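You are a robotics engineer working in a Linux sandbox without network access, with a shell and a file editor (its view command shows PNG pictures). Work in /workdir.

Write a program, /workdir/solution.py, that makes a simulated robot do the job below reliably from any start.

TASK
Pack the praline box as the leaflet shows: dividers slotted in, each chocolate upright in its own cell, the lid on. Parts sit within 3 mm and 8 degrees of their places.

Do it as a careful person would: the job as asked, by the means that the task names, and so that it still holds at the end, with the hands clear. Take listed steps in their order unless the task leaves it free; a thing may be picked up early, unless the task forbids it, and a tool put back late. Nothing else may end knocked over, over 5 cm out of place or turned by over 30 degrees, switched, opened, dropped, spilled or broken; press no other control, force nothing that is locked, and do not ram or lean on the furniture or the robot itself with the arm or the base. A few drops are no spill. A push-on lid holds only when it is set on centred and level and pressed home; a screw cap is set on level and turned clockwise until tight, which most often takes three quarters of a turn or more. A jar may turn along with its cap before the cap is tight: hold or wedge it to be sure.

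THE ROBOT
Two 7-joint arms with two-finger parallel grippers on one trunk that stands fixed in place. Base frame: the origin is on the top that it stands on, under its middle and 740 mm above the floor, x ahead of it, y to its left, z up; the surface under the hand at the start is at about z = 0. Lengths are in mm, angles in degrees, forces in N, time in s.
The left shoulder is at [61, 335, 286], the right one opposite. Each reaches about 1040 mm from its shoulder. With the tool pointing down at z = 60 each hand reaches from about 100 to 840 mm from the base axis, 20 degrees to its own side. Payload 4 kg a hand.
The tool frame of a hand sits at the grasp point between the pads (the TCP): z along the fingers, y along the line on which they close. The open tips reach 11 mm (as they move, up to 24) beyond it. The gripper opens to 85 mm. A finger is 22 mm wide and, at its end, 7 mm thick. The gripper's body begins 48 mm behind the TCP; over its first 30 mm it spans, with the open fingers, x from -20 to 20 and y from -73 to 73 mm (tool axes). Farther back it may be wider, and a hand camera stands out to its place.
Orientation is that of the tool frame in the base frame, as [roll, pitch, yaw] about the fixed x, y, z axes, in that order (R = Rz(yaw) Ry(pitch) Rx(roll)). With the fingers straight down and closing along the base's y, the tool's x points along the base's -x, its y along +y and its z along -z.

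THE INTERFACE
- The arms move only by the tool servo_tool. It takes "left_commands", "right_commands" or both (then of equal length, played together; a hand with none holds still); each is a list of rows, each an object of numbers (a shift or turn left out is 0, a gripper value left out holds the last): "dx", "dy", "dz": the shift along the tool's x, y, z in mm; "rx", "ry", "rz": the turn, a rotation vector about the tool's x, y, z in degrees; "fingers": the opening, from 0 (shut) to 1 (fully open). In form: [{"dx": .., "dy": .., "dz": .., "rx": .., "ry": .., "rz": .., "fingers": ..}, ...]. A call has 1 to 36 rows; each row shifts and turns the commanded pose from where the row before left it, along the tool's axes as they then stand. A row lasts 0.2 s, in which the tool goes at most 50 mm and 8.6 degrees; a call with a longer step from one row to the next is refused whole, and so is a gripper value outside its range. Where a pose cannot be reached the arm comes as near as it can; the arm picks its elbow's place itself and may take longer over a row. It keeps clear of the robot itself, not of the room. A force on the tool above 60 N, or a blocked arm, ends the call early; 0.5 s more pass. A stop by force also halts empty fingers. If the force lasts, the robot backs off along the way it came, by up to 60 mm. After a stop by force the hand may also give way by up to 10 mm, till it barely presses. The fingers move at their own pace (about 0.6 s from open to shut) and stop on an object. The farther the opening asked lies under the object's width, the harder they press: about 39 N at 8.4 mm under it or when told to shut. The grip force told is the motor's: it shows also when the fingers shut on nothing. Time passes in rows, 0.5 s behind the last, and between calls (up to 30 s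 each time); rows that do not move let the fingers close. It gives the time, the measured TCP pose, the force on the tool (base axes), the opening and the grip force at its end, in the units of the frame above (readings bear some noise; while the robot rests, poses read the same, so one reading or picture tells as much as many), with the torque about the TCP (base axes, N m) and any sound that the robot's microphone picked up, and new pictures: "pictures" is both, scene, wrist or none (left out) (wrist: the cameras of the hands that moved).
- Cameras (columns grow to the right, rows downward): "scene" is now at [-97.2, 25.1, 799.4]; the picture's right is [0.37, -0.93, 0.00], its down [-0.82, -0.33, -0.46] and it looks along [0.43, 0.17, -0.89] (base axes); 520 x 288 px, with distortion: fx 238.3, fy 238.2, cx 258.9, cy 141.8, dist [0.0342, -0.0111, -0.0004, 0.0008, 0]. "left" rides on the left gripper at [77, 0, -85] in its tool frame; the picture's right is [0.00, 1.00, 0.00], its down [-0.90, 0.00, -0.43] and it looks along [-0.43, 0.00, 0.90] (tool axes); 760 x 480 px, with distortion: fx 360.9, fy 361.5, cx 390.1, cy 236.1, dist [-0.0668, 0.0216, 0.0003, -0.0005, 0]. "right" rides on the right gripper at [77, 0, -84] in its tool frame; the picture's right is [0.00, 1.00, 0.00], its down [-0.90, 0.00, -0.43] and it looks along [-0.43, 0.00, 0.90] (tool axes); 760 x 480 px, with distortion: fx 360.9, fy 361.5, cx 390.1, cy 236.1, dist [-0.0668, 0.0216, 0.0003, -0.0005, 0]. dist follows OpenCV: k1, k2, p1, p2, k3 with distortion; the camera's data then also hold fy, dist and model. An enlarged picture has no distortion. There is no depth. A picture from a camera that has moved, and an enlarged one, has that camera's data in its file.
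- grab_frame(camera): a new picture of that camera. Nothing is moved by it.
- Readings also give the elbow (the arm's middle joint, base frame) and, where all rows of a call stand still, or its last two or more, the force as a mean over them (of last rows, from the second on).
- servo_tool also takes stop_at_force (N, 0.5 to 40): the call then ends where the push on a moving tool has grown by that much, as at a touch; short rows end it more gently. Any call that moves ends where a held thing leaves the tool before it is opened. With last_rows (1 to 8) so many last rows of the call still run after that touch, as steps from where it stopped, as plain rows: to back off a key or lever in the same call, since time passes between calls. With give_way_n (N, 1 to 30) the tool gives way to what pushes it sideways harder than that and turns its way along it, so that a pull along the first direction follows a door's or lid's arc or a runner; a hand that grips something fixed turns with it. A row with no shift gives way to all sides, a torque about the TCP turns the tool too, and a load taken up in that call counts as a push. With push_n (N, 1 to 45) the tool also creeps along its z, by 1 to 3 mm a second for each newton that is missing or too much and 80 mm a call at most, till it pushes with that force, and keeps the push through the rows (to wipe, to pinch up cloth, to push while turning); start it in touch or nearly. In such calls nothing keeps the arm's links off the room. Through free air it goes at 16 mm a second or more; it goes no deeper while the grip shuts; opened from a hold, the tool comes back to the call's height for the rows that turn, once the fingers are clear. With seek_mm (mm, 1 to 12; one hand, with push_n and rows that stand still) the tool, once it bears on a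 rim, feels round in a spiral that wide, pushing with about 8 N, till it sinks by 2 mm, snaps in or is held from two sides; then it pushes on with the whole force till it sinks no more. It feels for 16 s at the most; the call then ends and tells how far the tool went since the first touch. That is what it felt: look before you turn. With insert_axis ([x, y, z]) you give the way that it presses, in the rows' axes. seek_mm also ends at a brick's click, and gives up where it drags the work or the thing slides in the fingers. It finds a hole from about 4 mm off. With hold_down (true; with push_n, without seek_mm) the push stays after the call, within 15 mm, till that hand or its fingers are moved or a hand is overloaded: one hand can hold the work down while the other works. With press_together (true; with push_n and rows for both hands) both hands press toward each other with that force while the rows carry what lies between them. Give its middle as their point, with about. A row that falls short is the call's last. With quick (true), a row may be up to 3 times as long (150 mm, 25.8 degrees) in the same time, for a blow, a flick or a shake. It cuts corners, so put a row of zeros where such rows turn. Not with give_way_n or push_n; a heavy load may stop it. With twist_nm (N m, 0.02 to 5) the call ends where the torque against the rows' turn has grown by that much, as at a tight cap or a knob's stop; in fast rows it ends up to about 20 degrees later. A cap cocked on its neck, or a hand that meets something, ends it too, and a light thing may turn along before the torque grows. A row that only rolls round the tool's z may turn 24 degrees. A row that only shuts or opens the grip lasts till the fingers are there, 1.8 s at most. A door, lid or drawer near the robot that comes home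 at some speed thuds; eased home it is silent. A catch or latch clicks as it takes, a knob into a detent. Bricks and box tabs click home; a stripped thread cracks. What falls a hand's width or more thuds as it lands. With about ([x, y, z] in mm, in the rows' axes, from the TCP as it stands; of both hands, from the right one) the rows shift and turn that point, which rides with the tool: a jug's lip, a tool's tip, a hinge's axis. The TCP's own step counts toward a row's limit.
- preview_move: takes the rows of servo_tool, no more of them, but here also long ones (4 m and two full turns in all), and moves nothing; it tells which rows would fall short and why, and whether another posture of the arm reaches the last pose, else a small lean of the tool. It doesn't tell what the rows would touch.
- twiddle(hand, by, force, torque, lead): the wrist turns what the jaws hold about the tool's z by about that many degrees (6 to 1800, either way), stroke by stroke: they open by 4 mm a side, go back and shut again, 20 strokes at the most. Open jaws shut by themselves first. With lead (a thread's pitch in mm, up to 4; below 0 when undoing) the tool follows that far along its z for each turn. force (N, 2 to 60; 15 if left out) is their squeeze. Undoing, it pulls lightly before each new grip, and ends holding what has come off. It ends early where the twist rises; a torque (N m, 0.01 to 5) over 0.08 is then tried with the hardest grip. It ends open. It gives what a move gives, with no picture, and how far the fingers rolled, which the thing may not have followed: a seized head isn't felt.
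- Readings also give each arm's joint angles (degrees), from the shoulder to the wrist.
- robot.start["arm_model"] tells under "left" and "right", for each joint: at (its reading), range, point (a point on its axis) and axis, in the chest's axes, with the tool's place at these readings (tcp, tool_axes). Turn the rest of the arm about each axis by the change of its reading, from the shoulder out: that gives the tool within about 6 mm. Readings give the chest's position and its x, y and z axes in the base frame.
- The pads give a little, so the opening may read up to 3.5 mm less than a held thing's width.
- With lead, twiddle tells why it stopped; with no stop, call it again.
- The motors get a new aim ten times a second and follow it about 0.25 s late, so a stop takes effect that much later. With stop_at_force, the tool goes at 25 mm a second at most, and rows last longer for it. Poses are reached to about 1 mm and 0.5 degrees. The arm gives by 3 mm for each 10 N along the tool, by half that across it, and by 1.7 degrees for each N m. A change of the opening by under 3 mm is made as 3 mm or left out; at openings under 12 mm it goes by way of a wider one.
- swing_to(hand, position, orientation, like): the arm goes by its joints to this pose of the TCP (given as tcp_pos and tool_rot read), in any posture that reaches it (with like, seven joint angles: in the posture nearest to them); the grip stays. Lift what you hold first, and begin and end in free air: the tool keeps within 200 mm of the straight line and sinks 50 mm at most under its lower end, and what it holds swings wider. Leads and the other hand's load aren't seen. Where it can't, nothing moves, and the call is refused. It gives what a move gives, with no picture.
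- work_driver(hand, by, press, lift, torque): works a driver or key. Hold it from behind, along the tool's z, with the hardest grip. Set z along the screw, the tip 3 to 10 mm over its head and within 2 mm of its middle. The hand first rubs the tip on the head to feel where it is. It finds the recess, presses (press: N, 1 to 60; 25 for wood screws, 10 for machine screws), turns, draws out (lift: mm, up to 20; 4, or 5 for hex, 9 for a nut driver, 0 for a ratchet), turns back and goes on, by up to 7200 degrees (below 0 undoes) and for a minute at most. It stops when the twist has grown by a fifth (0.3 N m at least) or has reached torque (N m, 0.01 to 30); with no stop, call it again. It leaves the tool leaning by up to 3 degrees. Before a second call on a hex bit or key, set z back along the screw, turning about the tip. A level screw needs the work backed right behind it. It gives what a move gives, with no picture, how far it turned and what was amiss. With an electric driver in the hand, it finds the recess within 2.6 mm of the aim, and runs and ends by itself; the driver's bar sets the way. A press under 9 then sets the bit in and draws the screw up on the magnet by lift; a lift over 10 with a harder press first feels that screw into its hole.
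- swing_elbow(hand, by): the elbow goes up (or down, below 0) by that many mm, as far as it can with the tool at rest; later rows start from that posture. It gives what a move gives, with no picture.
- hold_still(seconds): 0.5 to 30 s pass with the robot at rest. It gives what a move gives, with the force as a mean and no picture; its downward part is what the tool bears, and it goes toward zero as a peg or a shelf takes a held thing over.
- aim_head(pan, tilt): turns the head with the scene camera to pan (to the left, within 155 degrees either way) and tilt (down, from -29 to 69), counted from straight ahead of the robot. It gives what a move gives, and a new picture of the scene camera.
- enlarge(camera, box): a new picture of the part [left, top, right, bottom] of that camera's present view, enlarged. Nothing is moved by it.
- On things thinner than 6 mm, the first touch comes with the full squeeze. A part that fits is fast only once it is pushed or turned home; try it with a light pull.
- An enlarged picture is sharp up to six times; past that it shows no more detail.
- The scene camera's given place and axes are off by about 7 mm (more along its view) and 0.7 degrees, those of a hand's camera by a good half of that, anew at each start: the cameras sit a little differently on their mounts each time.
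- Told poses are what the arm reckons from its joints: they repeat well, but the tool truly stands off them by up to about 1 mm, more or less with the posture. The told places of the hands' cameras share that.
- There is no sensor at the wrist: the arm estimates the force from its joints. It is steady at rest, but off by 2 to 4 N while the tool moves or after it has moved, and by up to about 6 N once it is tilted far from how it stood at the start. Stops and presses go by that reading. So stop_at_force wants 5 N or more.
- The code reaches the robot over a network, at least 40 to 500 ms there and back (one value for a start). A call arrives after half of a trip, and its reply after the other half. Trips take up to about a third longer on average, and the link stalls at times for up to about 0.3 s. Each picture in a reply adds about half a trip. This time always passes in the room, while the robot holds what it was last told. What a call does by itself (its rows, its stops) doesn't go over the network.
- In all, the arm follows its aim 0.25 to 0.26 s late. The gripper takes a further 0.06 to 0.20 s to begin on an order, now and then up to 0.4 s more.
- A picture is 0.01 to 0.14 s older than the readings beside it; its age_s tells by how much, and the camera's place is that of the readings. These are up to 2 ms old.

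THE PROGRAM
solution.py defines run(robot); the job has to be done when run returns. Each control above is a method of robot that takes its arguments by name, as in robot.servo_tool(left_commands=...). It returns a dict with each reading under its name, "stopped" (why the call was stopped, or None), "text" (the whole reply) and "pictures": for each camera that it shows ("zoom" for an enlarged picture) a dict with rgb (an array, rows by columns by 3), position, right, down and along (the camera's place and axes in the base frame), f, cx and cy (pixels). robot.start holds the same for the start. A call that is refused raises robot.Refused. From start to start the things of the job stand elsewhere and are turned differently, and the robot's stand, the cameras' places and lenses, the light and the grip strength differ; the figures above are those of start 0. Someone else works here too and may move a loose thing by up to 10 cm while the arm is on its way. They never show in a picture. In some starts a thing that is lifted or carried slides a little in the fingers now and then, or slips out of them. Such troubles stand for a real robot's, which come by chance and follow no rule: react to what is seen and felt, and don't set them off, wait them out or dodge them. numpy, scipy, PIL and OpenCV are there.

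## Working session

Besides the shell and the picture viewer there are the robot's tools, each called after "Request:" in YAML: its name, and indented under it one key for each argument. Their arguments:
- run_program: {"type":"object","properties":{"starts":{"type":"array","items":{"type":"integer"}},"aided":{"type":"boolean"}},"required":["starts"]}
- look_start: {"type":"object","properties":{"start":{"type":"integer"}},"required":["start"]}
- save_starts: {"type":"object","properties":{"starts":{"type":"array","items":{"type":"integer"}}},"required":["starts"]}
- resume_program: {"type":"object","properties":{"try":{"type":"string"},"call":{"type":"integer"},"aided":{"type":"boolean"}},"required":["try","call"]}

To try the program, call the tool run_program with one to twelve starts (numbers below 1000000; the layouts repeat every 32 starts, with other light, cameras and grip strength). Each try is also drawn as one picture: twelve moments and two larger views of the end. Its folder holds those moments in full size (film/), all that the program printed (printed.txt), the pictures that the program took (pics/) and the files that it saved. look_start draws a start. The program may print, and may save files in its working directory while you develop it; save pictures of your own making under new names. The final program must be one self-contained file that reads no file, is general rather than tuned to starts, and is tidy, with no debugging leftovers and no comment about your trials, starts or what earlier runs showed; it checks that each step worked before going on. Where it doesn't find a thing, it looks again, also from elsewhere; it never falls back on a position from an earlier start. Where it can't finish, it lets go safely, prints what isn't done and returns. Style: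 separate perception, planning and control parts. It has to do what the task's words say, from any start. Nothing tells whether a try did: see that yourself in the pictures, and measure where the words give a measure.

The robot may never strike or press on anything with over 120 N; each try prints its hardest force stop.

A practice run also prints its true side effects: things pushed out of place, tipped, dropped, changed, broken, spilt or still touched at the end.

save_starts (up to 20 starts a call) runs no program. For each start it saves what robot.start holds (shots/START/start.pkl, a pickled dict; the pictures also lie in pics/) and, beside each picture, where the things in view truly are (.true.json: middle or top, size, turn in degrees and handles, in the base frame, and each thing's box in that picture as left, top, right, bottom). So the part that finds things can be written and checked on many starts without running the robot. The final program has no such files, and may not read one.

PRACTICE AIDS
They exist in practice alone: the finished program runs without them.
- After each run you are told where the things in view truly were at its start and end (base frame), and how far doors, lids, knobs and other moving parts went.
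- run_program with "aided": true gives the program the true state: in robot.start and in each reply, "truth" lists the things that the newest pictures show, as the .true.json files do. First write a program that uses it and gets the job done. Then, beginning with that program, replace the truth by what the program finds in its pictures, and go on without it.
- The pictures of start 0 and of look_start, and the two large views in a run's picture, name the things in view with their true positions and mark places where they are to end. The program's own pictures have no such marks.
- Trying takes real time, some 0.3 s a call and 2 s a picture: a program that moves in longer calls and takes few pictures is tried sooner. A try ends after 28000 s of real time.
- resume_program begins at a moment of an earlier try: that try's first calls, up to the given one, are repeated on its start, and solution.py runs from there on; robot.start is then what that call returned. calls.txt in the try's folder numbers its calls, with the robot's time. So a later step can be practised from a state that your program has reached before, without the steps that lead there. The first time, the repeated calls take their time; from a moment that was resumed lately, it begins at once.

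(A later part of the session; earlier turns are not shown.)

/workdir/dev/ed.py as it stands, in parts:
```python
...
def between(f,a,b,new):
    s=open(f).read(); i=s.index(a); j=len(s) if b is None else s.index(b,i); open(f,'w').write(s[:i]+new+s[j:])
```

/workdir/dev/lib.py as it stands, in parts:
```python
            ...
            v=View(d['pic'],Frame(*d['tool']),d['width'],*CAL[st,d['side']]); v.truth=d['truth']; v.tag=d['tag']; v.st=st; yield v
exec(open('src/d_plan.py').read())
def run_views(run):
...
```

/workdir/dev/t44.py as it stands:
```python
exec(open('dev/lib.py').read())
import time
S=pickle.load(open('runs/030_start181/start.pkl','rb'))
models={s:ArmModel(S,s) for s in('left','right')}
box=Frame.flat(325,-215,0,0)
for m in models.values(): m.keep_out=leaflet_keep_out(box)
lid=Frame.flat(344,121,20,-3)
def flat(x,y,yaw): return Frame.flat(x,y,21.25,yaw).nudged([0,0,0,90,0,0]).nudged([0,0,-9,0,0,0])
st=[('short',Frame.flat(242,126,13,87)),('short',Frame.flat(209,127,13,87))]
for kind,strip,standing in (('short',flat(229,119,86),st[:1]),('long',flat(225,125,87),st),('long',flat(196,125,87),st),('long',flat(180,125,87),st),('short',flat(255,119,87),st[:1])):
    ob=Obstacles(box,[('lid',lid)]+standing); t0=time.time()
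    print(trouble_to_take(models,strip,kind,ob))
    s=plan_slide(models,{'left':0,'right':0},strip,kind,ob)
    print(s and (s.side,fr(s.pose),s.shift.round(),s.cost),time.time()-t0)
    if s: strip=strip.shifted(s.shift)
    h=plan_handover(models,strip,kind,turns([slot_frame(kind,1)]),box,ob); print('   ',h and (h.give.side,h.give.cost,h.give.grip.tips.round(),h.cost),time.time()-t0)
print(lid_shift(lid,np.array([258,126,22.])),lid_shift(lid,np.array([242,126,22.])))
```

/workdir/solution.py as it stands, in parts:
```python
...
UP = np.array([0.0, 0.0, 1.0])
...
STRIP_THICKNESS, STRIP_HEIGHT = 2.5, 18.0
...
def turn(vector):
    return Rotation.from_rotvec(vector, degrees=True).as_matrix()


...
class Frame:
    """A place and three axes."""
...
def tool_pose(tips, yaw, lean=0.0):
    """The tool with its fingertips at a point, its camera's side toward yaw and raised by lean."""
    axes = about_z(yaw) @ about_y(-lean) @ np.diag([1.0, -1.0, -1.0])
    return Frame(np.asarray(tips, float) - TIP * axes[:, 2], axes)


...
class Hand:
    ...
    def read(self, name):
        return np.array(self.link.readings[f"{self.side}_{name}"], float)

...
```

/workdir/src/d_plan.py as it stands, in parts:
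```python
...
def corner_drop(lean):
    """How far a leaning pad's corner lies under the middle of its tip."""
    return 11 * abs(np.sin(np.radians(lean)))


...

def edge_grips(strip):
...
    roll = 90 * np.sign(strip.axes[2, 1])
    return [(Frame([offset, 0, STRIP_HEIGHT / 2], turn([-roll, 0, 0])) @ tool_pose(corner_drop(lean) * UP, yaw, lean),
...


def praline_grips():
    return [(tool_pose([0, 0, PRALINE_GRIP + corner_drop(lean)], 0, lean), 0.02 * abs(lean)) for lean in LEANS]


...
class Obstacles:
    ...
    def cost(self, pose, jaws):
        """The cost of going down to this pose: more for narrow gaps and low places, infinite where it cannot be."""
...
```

Request:
run_program:
  starts: [182,160,169]
  aided: true

```text
start 182: the program ran to its end; ended at 570 s after 368 calls; force stops 1, the hardest at 60 N; side effects: none; picture: runs/038_start182/film.png
truly, at the start (base frame, mm): long divider strip middle [195.0, 281.0, 22.0], turned -84.0 degrees; long divider strip middle [227.0, 285.0, 22.0], turned -84.0 degrees; short divider strip middle [260.0, 288.0, 22.0], turned -84.0 degrees; short divider strip middle [293.0, 292.0, 22.0], turned -84.0 degrees; ribboned lid middle [395.0, 304.0, 38.0], turned -84.0 degrees; cherry bonbon middle [309.0, -230.0, 16.0], turned -96.0 degrees; pistachio praline middle [293.0, -389.0, 16.0], turned -56.0 degrees; white truffle middle [301.0, -309.0, 16.0], turned -16.0 degrees; hazelnut praline middle [380.0, -317.0, 16.0], turned 24.0 degrees; foil bonbon middle [372.0, -397.0, 16.0], turned 64.0 degrees; hazelnut praline middle [389.0, -238.0, 16.0], turned 104.0 degrees; white truffle middle [231.0, -302.0, 16.0], turned 144.0 degrees; pistachio praline middle [223.0, -381.0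, 16.0], turned -176.0 degrees; cherry bonbon middle [240.0, -222.0, 16.0], turned -136.0 degrees; praline leaflet middle [610.0, -59.0, 133.0], turned -92.0 degrees; praline tray middle [321.0, -311.0, 6.0], turned -96.0 degrees
truly, at the end (base frame, mm): long divider strip middle [258.0, 183.0, 21.0], turned -84.0 degrees; long divider strip middle [226.0, 286.0, 22.0], turned -84.0 degrees; short divider strip middle [260.0, 289.0, 22.0], turned -83.0 degrees; short divider strip middle [293.0, 292.0, 22.0], turned -84.0 degrees; ribboned lid middle [394.0, 259.0, 38.0], turned -84.0 degrees; cherry bonbon middle [309.0, -230.0, 16.0], turned -96.0 degrees; pistachio praline middle [293.0, -389.0, 16.0], turned -56.0 degrees; white truffle middle [301.0, -309.0, 16.0], turned -16.0 degrees; hazelnut praline middle [380.0, -317.0, 16.0], turned 24.0 degrees; foil bonbon middle [372.0, -397.0, 16.0], turned 64.0 degrees; hazelnut praline middle [389.0, -238.0, 16.0], turned 104.0 degrees; white truffle middle [231.0, -302.0, 16.0], turned 144.0 degrees; pistachio praline middle [223.0, -381.0, 16.0], turned -176.0 degrees; cherry bonbon middle [240.0, -222.0, 16.0], turned -136.0 degrees; divider board middle [327.0, 296.0, 10.0], turned -84.0 degrees; praline box middle [325.0, -15.0, 34.0], turned -90.0 degrees
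base 0(w17.1 g19 f6>9 z22.3) 0(w17.7 g18 f6>8 z21.3) 0(w16.8 g19 f6>10 z22.6)
up1 0(w13.5 g0 f3>3 z23.5) 0(w13.2 g0 f-4>2 z23.6) 0(w13.5 g0 f2>4 z23.4)
up.4 0(w13.5 g0 f0>5 z23.6) 0(w16.8 g18 f7>10 z22.3) 0(w17.1 g18 f7>11 z22.2)
dn2 0(w12.9 g8 f6>11 z23.7) 0(w15.9 g20 f6>9 z22.7) 0(w10.8 g4 f5>8 z24.0)
lean8 2(w18.0 g17 f5>8 z21.3) 2(w18.0 g18 f7>8 z21.1) 2(w18.0 g19 f6>8 z21.1)
lean16 2(w18.0 g18 f6>7 z21.2) 2(w18.0 g18 f6>6 z21.4) 2(w18.0 g18 f-0>4 z21.2)
lean16up 2(w18.0 g18 f6>9 z21.0) 2(w18.0 g19 f5>6 z21.4) 2(w17.7 g17 f-0>-0 z21.6)
sq7 0(w15.9 g0 f-1>-0 z23.7) 0(w15.9 g0 f1>0 z23.8) 0(w14.4 g5 f5>10 z23.4)
sq25 0(w9.9 g0 f6>10 z23.4) 0(w17.1 g0 f0>2 z23.7) 0(w5.1 g1 f6>7 z23.3)
lean25 2(w18.0 g21 f6>9 z21.2) 2(w18.0 g17 f7>8 z21.2) 2(w18.0 g18 f2>2 z21.2)

start 160: the program ran to its end; ended at 453 s after 262 calls; force stops 0; side effects: none; picture: runs/038_start160/film.png
truly, at the start (base frame, mm): short divider strip middle [251.0, 539.0, 22.0], turned -93.0 degrees; short divider strip middle [284.0, 537.0, 22.0], turned -93.0 degrees; ribboned lid middle [387.0, 532.0, 38.0], turned -93.0 degrees; cherry bonbon middle [219.0, -45.0, 16.0], turned -83.0 degrees; pistachio praline middle [237.0, -203.0, 16.0], turned -43.0 degrees; white truffle middle [228.0, -124.0, 16.0], turned -3.0 degrees; hazelnut praline middle [308.0, -115.0, 16.0], turned 37.0 degrees; foil bonbon middle [317.0, -194.0, 16.0], turned 77.0 degrees; hazelnut praline middle [298.0, -35.0, 16.0], turned 117.0 degrees; white truffle middle [159.0, -132.0, 16.0], turned 157.0 degrees; pistachio praline middle [168.0, -212.0, 16.0], turned -163.0 degrees; cherry bonbon middle [149.0, -53.0, 16.0], turned -123.0 degrees; divider board middle [318.0, 535.0, 10.0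], turned -93.0 degrees; praline leaflet middle [584.0, 141.0, 133.0], turned -87.0 degrees; praline tray middle [248.0, -122.0, 6.0], turned -83.0 degrees; praline box middle [325.0, 185.0, 34.0], turned -90.0 degrees
truly, at the end (base frame, mm): long divider strip middle [185.0, 542.0, 22.0], turned -93.0 degrees; long divider strip middle [234.0, 435.0, 21.0], turned -92.0 degrees; short divider strip middle [251.0, 539.0, 22.0], turned -93.0 degrees; short divider strip middle [284.0, 537.0, 22.0], turned -93.0 degrees; ribboned lid middle [387.0, 532.0, 38.0], turned -93.0 degrees; cherry bonbon middle [219.0, -45.0, 16.0], turned -83.0 degrees; pistachio praline middle [237.0, -203.0, 16.0], turned -43.0 degrees; white truffle middle [228.0, -124.0, 16.0], turned -3.0 degrees; hazelnut praline middle [308.0, -115.0, 16.0], turned 37.0 degrees; foil bonbon middle [317.0, -194.0, 16.0], turned 77.0 degrees; hazelnut praline middle [298.0, -35.0, 16.0], turned 117.0 degrees; white truffle middle [159.0, -132.0, 16.0], turned 157.0 degrees; pistachio praline middle [168.0, -212.0, 16.0], turned -163.0 degrees; cherry bonbon middle [149.0, -53.0, 16.0], turned -123.0 degrees; divider board middle [318.0, 535.0, 10.0], turned -93.0 degrees; praline box middle [325.0, 185.0, 34.0], turned -90.0 degrees
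base the hand could the hand could the hand could
up1 the hand could the hand could the hand could
up.4 the hand could the hand could the hand could
dn2 the hand could the hand could the hand could
lean8 the hand could the hand could the hand could
lean16 the hand could the hand could the hand could
lean16up the hand could the hand could the hand could
sq7 the hand could the hand could the hand could
sq25 the hand could the hand could the hand could
lean25 the hand could the hand could the hand could

start 169: the program crashed; ended at 78 s after 36 calls; force stops 0; side effects: pb long1 is still touched; picture: runs/038_start169/film.png
truly, at the start (base frame, mm): long divider strip middle [206.0, 61.0, 22.0], turned -84.0 degrees; long divider strip middle [238.0, 65.0, 22.0], turned -84.0 degrees; short divider strip middle [271.0, 68.0, 22.0], turned -84.0 degrees; short divider strip middle [304.0, 72.0, 22.0], turned -84.0 degrees; ribboned lid middle [406.0, 83.0, 38.0], turned -84.0 degrees; cherry bonbon middle [240.0, -475.0, 16.0], turned -83.0 degrees; pistachio praline middle [260.0, -634.0, 16.0], turned -43.0 degrees; white truffle middle [250.0, -555.0, 16.0], turned -3.0 degrees; hazelnut praline middle [329.0, -544.0, 16.0], turned 37.0 degrees; foil bonbon middle [340.0, -624.0, 16.0], turned 77.0 degrees; hazelnut praline middle [319.0, -465.0, 16.0], turned 117.0 degrees; white truffle middle [180.0, -564.0, 16.0], turned 157.0 degrees; pistachio praline middle [191.0, -643.0, 16.0], turned -163.0 degrees; cherry bonbon middle [170.0, -484.0, 16.0], turned -123.0 degrees; praline leaflet middle [622.0, -214.0, 133.0], turned -88.0 degrees; praline tray middle [270.0, -552.0, 6.0], turned -83.0 degrees
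truly, at the end (base frame, mm): long divider strip middle [206.0, 61.0, 22.0], turned -84.0 degrees; long divider strip middle [239.0, 65.0, 36.0], turned -84.0 degrees; short divider strip middle [271.0, 68.0, 22.0], turned -84.0 degrees; short divider strip middle [304.0, 72.0, 22.0], turned -84.0 degrees; ribboned lid middle [406.0, 83.0, 38.0], turned -84.0 degrees; pistachio praline middle [260.0, -634.0, 16.0], turned -43.0 degrees; foil bonbon middle [340.0, -624.0, 16.0], turned 77.0 degrees; hazelnut praline middle [319.0, -465.0, 16.0], turned 117.0 degrees; pistachio praline middle [191.0, -643.0, 16.0], turned -163.0 degrees; divider board middle [338.0, 76.0, 10.0], turned -84.0 degrees; praline box middle [325.0, -215.0, 34.0], turned -90.0 degrees; packing jig middle [325.0, -215.0, 13.0], turned -90.0 degrees
Traceback (most recent call last):
  File "solution.py", line 2195, in run
    twin = [f for n, f in p.standing if n == "long"][0]
           ~~~~~~~~~~~~~~~~~~~~~~~~~~~~~~~~~~~~~~~~~^^^
IndexError: list index out of range
```

```bash
cd /workdir && python3 - <<'E'
exec(open('dev/ed.py').read())
p = 'src/d_plan.py'
between(p, 'def edge_grips(strip):', 'def praline_grips', '''def edge_grips(strip):
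    """Tool poses in a fallen strip's frame that take its long edges with the pads' corners, each with a cost."""
    roll = 90 * np.sign(strip.axes[2, 1])
    return [(Frame([offset, 0, STRIP_HEIGHT / 2], turn([-roll, 0, 0])) @ tool_pose(corner_drop(lean) * UP, yaw, lean),
             0.015 * abs(offset) + 0.015 * (abs(lean) - 12))
            for offset in (0, 42, -42, 52, -52) for yaw in (0, 180) for lean in (12, -12, 20, -20)]


''')
E
python3 dev/t45.py | grep -E 'before|->' | cut -c1-140; python3 dev/t44.py | cut -c1-150; python3 build.py dev/x21.py && python3 -c "import ast;ast.parse(open('solution.py').read())"
```

```text
169 before inf
  -> ('right', '(286.0 70.6 46.1 | 180.0 0.0 6.3)', array([ 10., -94.,   0.]), np.float64(1.5340251467010881)) 2.559335231781006
160 before inf
  -> ('left', '(234.0 537.4 45.7 | 180.0 0.0 -3.1)', array([ 5., 95.,  0.]), np.float64(1.0063233140157464)) 2.797694683074951
155 before inf
  -> ('left', '(254.1 417.0 49.4 | 180.0 20.0 11.5)', array([ 19., -93.,   0.]), np.float64(1.8194133846744673)) 2.3642475605010986
inf
('right', '(221.0 119.6 46.2 | 180.0 0.0 176.0)', array([-26.,   2.,   0.]), 0.42400000000000004) 1.76829195022583
    ('right', np.float64(0.09695319740511807), array([ 0., -2.,  9.]), np.float64(1.673830363920011)) 2.4848012924194336
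inf
('right', '(225.0 125.0 46.2 | 180.0 0.0 177.0)', array([ -5., -95.,   0.]), np.float64(0.6134511062881888)) 1.4313766956329346
    ('right', 0.0, array([ 0., -2.,  9.]), np.float64(1.494843651343772)) 2.443415880203247
inf
('right', '(192.0 125.2 46.2 | 180.0 0.0 177.0)', array([-26.,   1.,   0.]), np.float64(0.33849759213529074)) 2.1233174800872803
    ('right', 0.0, array([ 0., -2.,  9.]), np.float64(1.494843651343772)) 3.149937868118286
inf
('right', '(180.0 125.0 46.2 | 180.0 0.0 87.0)', array([-14.,   1.,   0.]), 0.056) 3.2792816162109375
    ('right', 0.0, array([ 0., -2.,  9.]), np.float64(1.494843651343772)) 4.230837345123291
inf
('right', '(255.0 119.0 46.2 | 180.0 0.0 177.0)', array([ -5., -95.,   0.]), np.float64(1.160292870897989)) 1.1208837032318115
    ('right', 0.0, array([ 0., -2.,  9.]), np.float64(1.6490124134117787)) 1.8475210666656494
[17.83 -0.93 -0.  ] None
2231 lines
```

```bash
cd /workdir && ls && wc -l src/*.py solution.py && cat build.py
```

```text
build.py
dev
mont.py
pics
runs
shots
solution.py
src
start0
tab.py
v
   148 src/a_head.py
   164 src/b1_view.py
    48 src/b2_box.py
   278 src/b3_parts.py
    55 src/b4_sight.py
   180 src/b5_stray.py
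   113 src/c_arm.py
   304 src/d_plan.py
   214 src/e_hand.py
   604 src/f_pack.py
  2231 solution.py
  4339 total
import os,sys
final='final' in sys.argv[1:]
extra=[a for a in sys.argv[1:] if a!='final']
parts=[open('src/'+f).read() for f in sorted(os.listdir('src')) if f.endswith('.py')]
if not final: parts.insert(1,open('dev/dbg.py').read())
s='\n\n\n'.join(p.strip('\n') for p in parts+[open(e).read() for e in extra])+'\n'
if final: s=''.join(l for l in s.splitlines(True) if not l.rstrip().endswith('# DBG'))
compile(s,'solution.py','exec'); open('solution.py','w').write(s); print(len(s.splitlines()),'lines')
```

Request:
run_program:
  starts: [181,169,182,160]
  aided: true

```text
start 181: the program ran to its end; ended at 776 s after 391 calls; force stops 0; side effects: none; picture: runs/039_start181/film.png
truly, at the start (base frame, mm): long divider strip middle [143.0, 130.0, 22.0], turned -93.0 degrees; long divider strip middle [176.0, 129.0, 22.0], turned -93.0 degrees; short divider strip middle [209.0, 127.0, 22.0], turned -93.0 degrees; short divider strip middle [242.0, 126.0, 22.0], turned -93.0 degrees; ribboned lid middle [344.0, 121.0, 38.0], turned -93.0 degrees; cherry bonbon middle [245.0, -454.0, 16.0], turned -93.0 degrees; pistachio praline middle [238.0, -614.0, 16.0], turned -53.0 degrees; white truffle middle [242.0, -534.0, 16.0], turned -13.0 degrees; hazelnut praline middle [322.0, -538.0, 16.0], turned 27.0 degrees; foil bonbon middle [318.0, -618.0, 16.0], turned 67.0 degrees; hazelnut praline middle [325.0, -458.0, 16.0], turned 107.0 degrees; praline leaflet middle [563.0, -192.0, 133.0], turned -93.0 degrees; praline box middle [325.0, -215.0, 34.0], turned -90.0 degrees; packing jig middle [325.0, -215.0, 13.0], turned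 -90.0 degrees; praline tray middle [262.0, -535.0, 6.0], turned -93.0 degrees; divider board middle [275.0, 125.0, 10.0], turned -93.0 degrees
truly, at the end (base frame, mm): long divider strip middle [348.0, -216.0, 31.0], turned 90.0 degrees; short divider strip middle [326.0, -241.0, 31.0], turned 180.0 degrees; short divider strip middle [326.0, -192.0, 31.0], turned 0.0 degrees; ribboned lid middle [326.0, -217.0, 52.0], turned 90.0 degrees; cherry bonbon middle [245.0, -454.0, 16.0], turned -93.0 degrees; pistachio praline middle [238.0, -614.0, 16.0], turned -53.0 degrees; white truffle middle [242.0, -534.0, 16.0], turned -13.0 degrees; hazelnut praline middle [322.0, -538.0, 16.0], turned 27.0 degrees; foil bonbon middle [318.0, -618.0, 16.0], turned 67.0 degrees; hazelnut praline middle [325.0, -458.0, 16.0], turned 107.0 degrees; white truffle middle [172.0, -531.0, 16.0], turned 147.0 degrees; pistachio praline middle [168.0, -611.0, 16.0], turned -173.0 degrees; cherry bonbon middle [175.0, -451.0, 16.0], turned -133.0 degrees; praline tray middle [262.0, -535.0, 6.0], turned -93.0 degrees; fountain parts board middle [120.0, 940.0, 10.0], turned -90.0 degrees
long divider: test drop
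short divider: test drop
short divider: it does not sit in its slots
undone []

start 169: the program ran to its end; ended at 1216 s after 571 calls; force stops 0; side effects: none; picture: runs/039_start169/film.png
truly, at the start (base frame, mm): long divider strip middle [206.0, 61.0, 22.0], turned -84.0 degrees; long divider strip middle [238.0, 65.0, 22.0], turned -84.0 degrees; short divider strip middle [271.0, 68.0, 22.0], turned -84.0 degrees; short divider strip middle [304.0, 72.0, 22.0], turned -84.0 degrees; ribboned lid middle [406.0, 83.0, 38.0], turned -84.0 degrees; cherry bonbon middle [240.0, -475.0, 16.0], turned -83.0 degrees; pistachio praline middle [260.0, -634.0, 16.0], turned -43.0 degrees; white truffle middle [250.0, -555.0, 16.0], turned -3.0 degrees; hazelnut praline middle [329.0, -544.0, 16.0], turned 37.0 degrees; foil bonbon middle [340.0, -624.0, 16.0], turned 77.0 degrees; hazelnut praline middle [319.0, -465.0, 16.0], turned 117.0 degrees; white truffle middle [180.0, -564.0, 16.0], turned 157.0 degrees; pistachio praline middle [191.0, -643.0, 16.0], turned -163.0 degrees; cherry bonbon middle [170.0, -484.0, 16.0], turned -123.0 degrees; praline leaflet middle [622.0, -214.0, 133.0], turned -88.0 degrees; praline tray middle [270.0, -552.0, 6.0], turned -83.0 degrees
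truly, at the end (base frame, mm): ribboned lid middle [325.0, -217.0, 52.0], turned -90.0 degrees; cherry bonbon middle [240.0, -475.0, 16.0], turned -83.0 degrees; pistachio praline middle [260.0, -634.0, 16.0], turned -43.0 degrees; white truffle middle [250.0, -555.0, 16.0], turned -3.0 degrees; hazelnut praline middle [329.0, -544.0, 16.0], turned 37.0 degrees; foil bonbon middle [340.0, -624.0, 16.0], turned 77.0 degrees; hazelnut praline middle [319.0, -465.0, 16.0], turned 117.0 degrees; white truffle middle [180.0, -564.0, 16.0], turned 157.0 degrees; pistachio praline middle [191.0, -643.0, 16.0], turned -163.0 degrees; cherry bonbon middle [170.0, -484.0, 16.0], turned -123.0 degrees; praline tray middle [270.0, -552.0, 6.0], turned -83.0 degrees
long divider: test drop
long divider: it lay hemmed in and had to be slid clear
long divider: it does not sit in its slots
long divider: test drop
long divider: it lay hemmed in and had to be slid clear
long divider: the fingers met something
long divider: the fingers met something
short divider: test drop
short divider: it lay hemmed in and had to be slid clear
undone []

start 182: the program ran to its end; ended at 749 s after 371 calls; force stops 0; side effects: none; picture: runs/039_start182/film.png
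truly, at the start (base frame, mm): long divider strip middle [195.0, 281.0, 22.0], turned -84.0 degrees; long divider strip middle [227.0, 285.0, 22.0], turned -84.0 degrees; short divider strip middle [260.0, 288.0, 22.0], turned -84.0 degrees; short divider strip middle [293.0, 292.0, 22.0], turned -84.0 degrees; ribboned lid middle [395.0, 304.0, 38.0], turned -84.0 degrees; cherry bonbon middle [309.0, -230.0, 16.0], turned -96.0 degrees; pistachio praline middle [293.0, -389.0, 16.0], turned -56.0 degrees; white truffle middle [301.0, -309.0, 16.0], turned -16.0 degrees; hazelnut praline middle [380.0, -317.0, 16.0], turned 24.0 degrees; foil bonbon middle [372.0, -397.0, 16.0], turned 64.0 degrees; hazelnut praline middle [389.0, -238.0, 16.0], turned 104.0 degrees; white truffle middle [231.0, -302.0, 16.0], turned 144.0 degrees; pistachio praline middle [223.0, -381.0, 16.0], turned -176.0 degrees; cherry bonbon middle [240.0, -222.0, 16.0], turned -136.0 degrees; praline leaflet middle [610.0, -59.0, 133.0], turned -92.0 degrees; praline tray middle [321.0, -311.0, 6.0], turned -96.0 degrees
truly, at the end (base frame, mm): short divider strip middle [325.0, -39.0, 31.0], turned -180.0 degrees; ribboned lid middle [325.0, -14.0, 52.0], turned -90.0 degrees; cherry bonbon middle [309.0, -230.0, 16.0], turned -96.0 degrees; pistachio praline middle [293.0, -389.0, 16.0], turned -56.0 degrees; white truffle middle [301.0, -309.0, 16.0], turned -16.0 degrees; hazelnut praline middle [380.0, -317.0, 16.0], turned 24.0 degrees; foil bonbon middle [372.0, -397.0, 16.0], turned 64.0 degrees; hazelnut praline middle [389.0, -238.0, 16.0], turned 104.0 degrees; white truffle middle [231.0, -302.0, 16.0], turned 144.0 degrees; pistachio praline middle [223.0, -381.0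, 16.0], turned -176.0 degrees; cherry bonbon middle [240.0, -222.0, 16.0], turned -136.0 degrees
long divider: test drop
short divider: test drop
short divider: it lay hemmed in and had to be slid clear
undone []

start 160: the program ran to its end; ended at 1181 s after 531 calls; force stops 0; side effects: none; picture: runs/039_start160/film.png
truly, at the start (base frame, mm): short divider strip middle [251.0, 539.0, 22.0], turned -93.0 degrees; short divider strip middle [284.0, 537.0, 22.0], turned -93.0 degrees; ribboned lid middle [387.0, 532.0, 38.0], turned -93.0 degrees; cherry bonbon middle [219.0, -45.0, 16.0], turned -83.0 degrees; pistachio praline middle [237.0, -203.0, 16.0], turned -43.0 degrees; white truffle middle [228.0, -124.0, 16.0], turned -3.0 degrees; hazelnut praline middle [308.0, -115.0, 16.0], turned 37.0 degrees; foil bonbon middle [317.0, -194.0, 16.0], turned 77.0 degrees; hazelnut praline middle [298.0, -35.0, 16.0], turned 117.0 degrees; white truffle middle [159.0, -132.0, 16.0], turned 157.0 degrees; pistachio praline middle [168.0, -212.0, 16.0], turned -163.0 degrees; cherry bonbon middle [149.0, -53.0, 16.0], turned -123.0 degrees; divider board middle [318.0, 535.0, 10.0], turned -93.0 degrees; praline leaflet middle [584.0, 141.0, 133.0], turned -87.0 degrees; praline tray middle [248.0, -122.0, 6.0], turned -83.0 degrees; praline box middle [325.0, 185.0, 34.0], turned -90.0 degrees
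truly, at the end (base frame, mm): ribboned lid middle [326.0, 186.0, 52.0], turned 90.0 degrees; cherry bonbon middle [219.0, -45.0, 16.0], turned -83.0 degrees; pistachio praline middle [237.0, -203.0, 16.0], turned -43.0 degrees; white truffle middle [228.0, -124.0, 16.0], turned -3.0 degrees; hazelnut praline middle [308.0, -115.0, 16.0], turned 37.0 degrees; foil bonbon middle [317.0, -194.0, 16.0], turned 77.0 degrees; hazelnut praline middle [298.0, -35.0, 16.0], turned 117.0 degrees; white truffle middle [159.0, -132.0, 16.0], turned 157.0 degrees; pistachio praline middle [168.0, -212.0, 16.0], turned -163.0 degrees; cherry bonbon middle [149.0, -53.0, 16.0], turned -123.0 degrees; divider board middle [319.0, 535.0, 10.0], turned -93.0 degrees
long divider: test drop
long divider: it lay hemmed in and had to be slid clear
long divider: test drop
short divider: test drop
short divider: it lay hemmed in and had to be slid clear
short divider: it lay hemmed in and had to be slid clear
short divider: it lay hemmed in and had to be slid clear
short divider: it lay hemmed in and had to be slid clear
undone []
```

```bash
cd /workdir && cp -r src dev/src_v5 && python3 build.py final && sed -n 1,420p solution.py
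```

```text
2066 lines
"""Packs the praline box: four dividers slotted in, nine pralines centred in their cells, the lid on.

Perception fits models of the parts to the hand cameras' pictures, planning picks arm, grip and route,
and control carries the steps out, checks each in a picture and tries it again after a setback.
Lengths are in mm, angles in degrees and forces in N.
"""

import copy
from contextlib import suppress
from functools import cache
from itertools import product

import numpy as np
import cv2
from scipy.ndimage import gaussian_filter1d
from scipy.optimize import least_squares
from scipy.spatial.transform import Rotation

# ==============================================================================================================
# The parts, and geometry
# ==============================================================================================================

UP = np.array([0.0, 0.0, 1.0])
TIP = 23.0            # fingertips beyond the TCP at small openings
FULL_OPENING = 85.0

# The box: x across, y along, heights over the table.
BOX_HALF = np.array([72.3, 78.3])
WALL = 3.0
FLOOR_Z, LINER_Z, RIM_Z = 22.0, 40.0, 50.0
PITCH = np.array([44.4, 48.4])

# Strips: x along, origin under the middle of the lower edge.
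STRIP_LENGTH = {"long": 150.0, "short": 138.0}
STRIP_THICKNESS, STRIP_HEIGHT = 2.5, 18.0
BOARD_Z, GROOVE_Z, GROOVE_PITCH = 20.0, 13.0, 33.1

# The lid: axes as the box's, origin in the middle of its open side.
LID_HALF = np.array([76.0, 82.0])
LID_HEIGHT, RIBBON_WIDTH = 19.0, 16.0
BOW_REACH = np.array([18.0, 38.0, 36.0])
LID_SEAT_Z = 34.0

# Pralines: radius and height of the circles that span their outline, origin under the cup.
TRAY_Z = 4.0
CUP = [(12.1, 0.0), (14.5, 11.5)]
DOME = [(12.6, 15.4), (10.7, 18.7), (7.5, 21.3), (3.4, 22.8)]
PROFILES = {"cherry": CUP + DOME, "foil": CUP + DOME, "white": CUP + DOME,
            "hazelnut": CUP + [(12.3, 19.4), (3.0, 22.5)], "pistachio": CUP + [(13.4, 18.0), (2.0, 22.5)]}

# The leaflet's plan: cells counted away from the robot and to its left.
CELLS = {(0, 0): "foil", (0, 1): "hazelnut", (0, -1): "hazelnut", (1, 0): "pistachio", (-1, 0): "pistachio",
         (1, 1): "white", (-1, -1): "white", (1, -1): "cherry", (-1, 1): "cherry"}

# The jaws: their opening on the way down, and the least that a held part leaves.
JAWS = {"long": (16, 1.0), "short": (16, 1.0), "lid": (34, 10.0), **{kind: (42, 22.0) for kind in PROFILES}}
EDGE_JAWS = (30, 12.0)
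PRALINE_WIDTH, PRALINE_SQUEEZE, EDGE_SQUEEZE = 27.0, 13.0, 14.0


def wrap(angle, period=360.0):
    return (angle + period / 2) % period - period / 2


def about_z(angle):
    c, s = np.cos(np.radians(angle)), np.sin(np.radians(angle))
    return np.array([[c, -s, 0.0], [s, c, 0.0], [0.0, 0.0, 1.0]])


def about_y(angle):
    c, s = np.cos(np.radians(angle)), np.sin(np.radians(angle))
    return np.array([[c, 0.0, s], [0.0, 1.0, 0.0], [-s, 0.0, c]])


def turn(vector):
    return Rotation.from_rotvec(vector, degrees=True).as_matrix()


def turn_vector(matrix):
    return Rotation.from_matrix(matrix).as_rotvec(degrees=True)


def bearing(vector):
    return float(np.degrees(np.arctan2(vector[1], vector[0])))


class Frame:
    """A place and three axes."""

    def __init__(self, origin, axes=np.eye(3)):
        self.origin = np.array(origin, float)
        self.axes = np.array(axes, float)

    @staticmethod
    def flat(x, y, z, yaw):
        return Frame([x, y, z], about_z(yaw))

    def __matmul__(self, other):
        return Frame(self.out(other.origin), self.axes @ other.axes)

    def inverse(self):
        return Frame(-self.origin @ self.axes, self.axes.T)

    def out(self, points):
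        """Points given in this frame, in the frame around it."""
        return np.asarray(points, float) @ self.axes.T + self.origin

    def into(self, points):
        return (np.asarray(points, float) - self.origin) @ self.axes

    def shifted(self, shift):
        return Frame(self.origin + shift, self.axes)

    def raised(self, height):
        return self.shifted(height * UP)

    def nudged(self, change):
        """Shifted along and turned about its own axes by six numbers."""
        return self @ Frame(change[:3], turn(change[3:]))

    def toward(self, other, share):
        rotation = turn_vector(self.axes.T @ other.axes)
        return Frame(self.origin + share * (other.origin - self.origin), self.axes @ turn(share * rotation))

    def gap(self, other):
        """Distance and angle to another frame."""
        return (np.linalg.norm(other.origin - self.origin),
                np.linalg.norm(turn_vector(self.axes.T @ other.axes)))

    @property
    def yaw(self):
        return bearing(self.axes[:, 0])

    @property
    def lean(self):
        return float(np.degrees(np.arcsin(self.axes[2, 0])))

    @property
    def tips(self):
        return self.out([0.0, 0.0, TIP])


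def tool_pose(tips, yaw, lean=0.0):
    """The tool with its fingertips at a point, its camera's side toward yaw and raised by lean."""
    axes = about_z(yaw) @ about_y(-lean) @ np.diag([1.0, -1.0, -1.0])
    return Frame(np.asarray(tips, float) - TIP * axes[:, 2], axes)


# ==============================================================================================================
# Perception
# ==============================================================================================================

def white_gains(rgb):
    """Channel gains that turn the table grey."""
    pixels = rgb.reshape(-1, 3)[::7].astype(float)
    pixels = pixels[pixels.max(axis=1) < 250]
    pixels = pixels[pixels[:, 2] >= np.percentile(pixels[:, 2], 65)]
    return np.median(pixels[:, 1:2] / np.maximum(pixels, 1), axis=0)


def colour_classes(rgb):
    """Masks of the job's colours for an array of white-balanced pixels."""
    hsv = cv2.cvtColor(rgb.reshape(-1, 1, 3).astype(np.float32) + 4, cv2.COLOR_RGB2HSV).reshape(rgb.shape)
    hue, saturation, value = wrap(hsv[..., 0] - 150) + 150, hsv[..., 1], hsv[..., 2]
    return {
        "teal": (hue > 150) & (hue < 205) & (saturation > 0.24) & (value > 18),
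        "gold": (hue > 38) & (hue < 60) & (saturation > 0.42) & (value > 40),
        "nut": (hue > 24) & (hue < 36) & (saturation > 0.45) & (value > 70),
        "brown": (hue > 6) & (hue < 27) & (saturation > 0.25) & (value > 25),
        "red": (hue > -12) & (hue <= 6) & (saturation > 0.5) & (value > 45),
        "green": (hue > 70) & (hue < 105) & (saturation > 0.3) & (value > 45),
        "cream": (hue > 25) & (hue < 65) & (saturation > 0.06) & (saturation < 0.3) & (value > 80),
    }


class View:
    """A hand camera's picture, with the mapping between its pixels and the base frame."""

    def __init__(self, picture, tool, opening, mount, gains):
        self.rgb = (picture["rgb"] * gains).astype(np.float32)
        self.focal = np.array([picture["f"], picture.get("fy", picture["f"])])
        self.centre = np.array([picture["cx"], picture["cy"]])
        self.distortion = np.array(picture.get("dist", np.zeros(5)), float)
        axes = np.array([picture["right"], picture["down"], picture["along"]], float).T
        self.told = Frame(picture["position"], Rotation.from_matrix(axes).as_matrix())
        self.camera = self.told.nudged(mount)
        self.tool = tool
        self.free = np.ones(self.rgb.shape[:2], np.uint8)
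        self.hide_fingers(opening)

    def project(self, points):
        local = self.camera.into(points)
        depth = np.maximum(local[..., 2], 1.0)
        x, y = np.clip(local[..., 0] / depth, -2, 2), np.clip(local[..., 1] / depth, -2, 2)
        k1, k2, p1, p2, k3 = self.distortion
        r2 = x * x + y * y
        limited = np.minimum(r2, 2.0)
        radial = 1 + limited * (k1 + limited * (k2 + limited * k3))
        return np.stack([x * radial + 2 * p1 * x * y + p2 * (r2 + 2 * x * x),
                         y * radial + p1 * (r2 + 2 * y * y) + 2 * p2 * x * y], -1) * self.focal + self.centre

    def hide_fingers(self, opening):
        inner, tip = opening / 2 - 0.5, 24.5 - 13 * (opening / FULL_OPENING) ** 2.4
        parts = [[(11.5, inner, tip), (11.5, inner + 9, tip), (7, inner + 17, tip - 5),
                  (11.5, inner, tip - 39), (14, inner + 18, tip - 39)],
                 [(15, inner + 6, tip - 36), (15, inner + 31, tip - 36), (14, 6, -50), (21, 75, -50)],
                 [(14, 0, -50), (21, 75, -43), (30, 0, -70), (30, 75, -70)]]
        for part in parts:
            for side in (1, -1):
                self.hide(self.tool.out(np.vstack([np.array(part) * [flip, side, 1] for flip in (1, -1)])))

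    def hide(self, corners):
        """Leave out of the picture what a convex body with these corners covers."""
        cv2.fillConvexPoly(self.free, cv2.convexHull(self.project(corners).astype(np.int32)), 0)

    def sample(self, pixels):
        """Colours at a two-dimensional array of pixels, and which of them the camera sees."""
        u, v = pixels[..., 0].astype(np.float32), pixels[..., 1].astype(np.float32)
        return (cv2.remap(self.rgb, u, v, cv2.INTER_LINEAR, borderMode=cv2.BORDER_REPLICATE),
                cv2.remap(self.free, u, v, cv2.INTER_NEAREST) > 0)

    def chart(self, frame, half_x, half_y, step):
        """The frame's plane as seen from above: its points, their colours and which are in view."""
        x, y = np.meshgrid(np.arange(-half_x, half_x + 1e-6, step), np.arange(-half_y, half_y + 1e-6, step),
                           indexing="ij")
        points = frame.out(np.stack([x, y, np.zeros_like(x)], -1))
        return (points, *self.sample(self.project(points)))

    def table_chart(self, height, step):
        """A chart of all that the camera sees of the level plane at this height."""
        drop = self.camera.origin[2] - height
        along = self.camera.axes[:, 2]
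        middle = self.camera.origin + along * drop / max(-along[2], 0.6)
        return self.chart(Frame.flat(middle[0], middle[1], height, self.tool.yaw), 0.9 * drop, 1.1 * drop, step)


class Edges:
    """Points of a model's outline, each with the way out of the part, in the model's frame."""

    def __init__(self, points, tangents, outward):
        self.points, self.tangents, self.outward = (np.array(a, float) for a in (points, tangents, outward))

    @staticmethod
    def along(lines, spacing):
        """From straight lines, each given as start, end and outward direction."""
        rows = []
        for start, end, outward in lines:
            start, span = np.array(start, float), np.subtract(end, start)
            length = np.linalg.norm(span)
            rows += [(start + share * span, span / length, outward)
                     for share in np.linspace(0, 1, int(length / spacing) + 2)]
        return Edges(*zip(*rows))


class EdgeMatch:
    """Where a picture shows a model's edges: a rise of a mix of the colour channels on the way out of the part."""

    def __init__(self, view, frame, edges, reach, mix, plausible=None, bias=0.0):
        self.view, self.points = view, edges.points
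        pixels = view.project(frame.out(edges.points))
        tangents = view.project(frame.out(edges.points + 0.5 * edges.tangents)) - pixels
        tangents /= np.linalg.norm(tangents, axis=1, keepdims=True) + 1e-9
        normals = tangents[:, ::-1] * [-1, 1]
        outward = view.project(frame.out(edges.points + 0.5 * edges.outward)) - pixels
        self.normals = normals * np.sign(np.sum(outward * normals, axis=1, keepdims=True))
        offsets = np.arange(-reach - 3, reach + 3.01, 0.5)
        lines = pixels[:, None] + self.normals[:, None] * offsets[None, :, None]
        colours = np.mean([view.sample(lines + side * tangents[:, None])[0] for side in (-1.5, -0.5, 0.5, 1.5)], axis=0)
        free = view.sample(lines)[1]
        rise = gaussian_filter1d(colours @ mix, 1.4, axis=1, order=1)
        peak = (rise >= np.roll(rise, 1, axis=1)) & (rise >= np.roll(rise, -1, axis=1))
        usable = peak & np.roll(free, 3, axis=1) & np.roll(free, -3, axis=1)
        if plausible:
            usable &= plausible(np.roll(colours, 4, axis=1), np.roll(colours, -4, axis=1))
        score = rise * usable * (np.abs(offsets) <= reach)
        rows, best = np.arange(len(pixels)), np.clip(score.argmax(axis=1), 1, len(offsets) - 2)
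        low, mid, high = (rise[rows, best + k] for k in (-1, 0, 1))
        offset = offsets[best] + 0.25 * (low - high) / np.minimum(low - 2 * mid + high, -1e-6) - bias
        self.pixels = pixels + self.normals * offset[:, None]
        self.visible = free[:, len(offsets) // 2]
        self.found = score[rows, best] > 2.0

    def misfit(self, frame):
        """Pixels by which each found edge point lies off the model at this frame."""
        error = np.sum((self.view.project(frame.out(self.points)) - self.pixels) * self.normals, axis=1)
        return error[self.found]

    def support(self, frame, tolerance=1.2):
        """The share of the visible outline that the picture bears out."""
        return np.sum(np.abs(self.misfit(frame)) < tolerance) / max(self.visible.sum(), 0.4 * len(self.visible))


REDDER, BLUE, BLUE_OVER_RED = np.array([[1.0, -0.25, -0.25], [0, 0, 1.0], [-1.0, 0, 1.0]])
LEVEL, LEVEL_AT_ANY_HEIGHT, UNROLLED, FREE = (0, 1, 5), (0, 1, 2, 5), (0, 1, 2, 4, 5), (0, 1, 2, 3, 4, 5)


def fit_frame(frame, match_at, reaches, freedoms=LEVEL, stiffness=0.02):
    """Move a frame along the given freedoms till its model's edges lie on the picture's; also gives the support."""
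    basis = np.eye(6)[list(freedoms)]
    for reach in reaches:
        matches = match_at(frame, reach)

        def misfit(change):
            moved = frame.nudged(change @ basis)
            return np.concatenate([match.misfit(moved) for match in matches] + [stiffness * change])

        change = least_squares(misfit, np.zeros(len(basis)), loss="soft_l1" if reach > 3 else "cauchy",
                               f_scale=0.5, max_nfev=25).x
        frame = frame.nudged(change @ basis)
    return frame, min(match.support(frame) for match in matches)


def leaves_teal(before, after):
    return colour_classes(before)["teal"] & (after[..., 0] * before[..., 1] > 1.25 * before[..., 0] * after[..., 1])


def wall_lines(view, box, axis, sign):
    """The edges of a wall's top that stand free against their background from this camera."""
    normal, span = sign * np.eye(3)[axis], np.eye(3)[1 - axis] * (BOX_HALF[1 - axis] - 7)
    camera = box.into(view.camera.origin) @ normal
    return [(normal * place + RIM_Z * UP - span, normal * place + RIM_Z * UP + span, way * normal)
            for place, way in ((BOX_HALF[axis], 1), (BOX_HALF[axis] - WALL, -1)) if (place - camera) * way > 0]


def match_walls(view, box, reach, walls):
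    edges = Edges.along([line for wall in walls for line in wall_lines(view, box, *wall)], 4.0)
    return EdgeMatch(view, box, edges, reach, REDDER, leaves_teal, bias=0.2)


def match_rim(view, box, reach):
    return [match_walls(view, box, reach, [(axis, 1), (axis, -1)]) for axis in (0, 1)]


def fit_box(view, guess, reaches=(14, 6, 2.5), freedoms=LEVEL, stiffness=0.3):
    """The box near a guess, and the support for the better and for the worse of its two pairs of walls."""
    box, _ = fit_frame(guess, lambda frame, reach: match_rim(view, frame, reach), reaches, freedoms, stiffness)
    tolerance = max(1.2, 0.7 * view.focal[0] / (view.camera.origin[2] - RIM_Z))
    return (box, *sorted((match.support(box, tolerance) for match in match_rim(view, box, 2 * tolerance)), reverse=True))


def calibrate_mount(views, box):
    """How the camera sits off its told place, from several views of the box; also the box and the least support."""
    state = np.zeros(9)
    prior = np.array([1 / 6, 1 / 6, 1 / 10, 1, 1, 1, 0.01, 0.01, 0.01])

    def apply(values):
        for view in views:
            view.camera = view.told.nudged(values[:6])
        return box.nudged(np.eye(6)[list(LEVEL)].T @ values[6:])

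    for reach in (28, 14, 6, 2.5):
        matches = [match for view in views for match in match_rim(view, apply(state), reach)]

        def misfit(values):
            frame = apply(values)
            return np.concatenate([match.misfit(frame) for match in matches] + [prior * values])

        state = least_squares(misfit, state, loss="soft_l1", f_scale=0.4, max_nfev=40).x
    fitted = apply(state)
    return state[:6], fitted, np.mean([match.support(fitted, 1.6) for match in matches])


def disc(diameter):
    size = 2 * int(diameter / 2) + 1
    return cv2.getStructuringElement(cv2.MORPH_ELLIPSE, (size, size))


def patches(mask, points):
    """For each connected patch of a chart's mask: its pixels, its least rectangle as a frame, and its sides."""
    count, labels, stats, _ = cv2.connectedComponentsWithStats(mask.astype(np.uint8))
    for label in range(1, count):
        if stats[label, cv2.CC_STAT_AREA] < 40:
            continue
        inside = labels == label
        (x, y), (length, width), yaw = cv2.minAreaRect(points[inside][:, :2].astype(np.float32))
        if width > length:
            length, width, yaw = width, length, yaw + 90
        yield inside, Frame.flat(x, y, 0.0, wrap(yaw, 180)), length, width


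def standing_out(colours, step):
    """Where a chart differs from its wider surroundings."""
    background = cv2.medianBlur(np.clip(colours, 0, 255).astype(np.uint8), 2 * int(30 / step) + 1)
    ratio = np.log((colours + 8) / (background + 8.0))
    return (np.ptp(ratio, axis=2) > 0.3) | (ratio.mean(axis=2) < -0.36)


def dark_lines(colours, step):
    """Where a chart has thin lines darker than both their sides."""
    grey = cv2.GaussianBlur(colours.mean(axis=2), (0, 0), 0.4 / step)
    return grey < 0.87 * cv2.morphologyEx(grey, cv2.MORPH_CLOSE, disc(4.5 / step))


def teal_squares(view, height, thinnest=0.0):
    """Rough frames of teal things as large as the box, each with the teal share of its middle."""
    step = 1.5
    points, colours, seen = view.table_chart(height, step)
    teal = colour_classes(colours)["teal"] & seen
    solid = cv2.morphologyEx(teal.astype(np.uint8), cv2.MORPH_OPEN, disc(thinnest / step))
    for _, frame, length, width in patches(cv2.morphologyEx(solid, cv2.MORPH_CLOSE, disc(23 / step)), points):
        if 125 < width and length < 205:
            middle = np.abs(frame.into(points)[..., :2]).max(axis=2) < 55
            yield frame, teal[middle].mean()


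def find_box(view, walls=4):
    """The open box, if the picture shows so many of its walls."""
    def support(box):
        return sorted(match_walls(view, box, 2.5, [(axis, sign)]).support(box)
                      for axis in (0, 1) for sign in (1, -1))[4 - walls]

    fits = [fit_box(view, frame.nudged([0, 0, 0, 0, 0, quarter]), (20, 8, 4, 2.5), LEVEL_AT_ANY_HEIGHT, 0.02)[0]
            for frame, teal in teal_squares(view, RIM_Z - 8) if teal < 0.25 for quarter in (0, 90)]
    box = max(fits, key=support, default=None)
    if box is not None and support(box) > 0.5 and abs(box.origin[2]) < 30:
        return Frame.flat(*box.origin[:2], 0.0, wrap(box.yaw, 180))
    return None


def lid_edges(view, lid):
```

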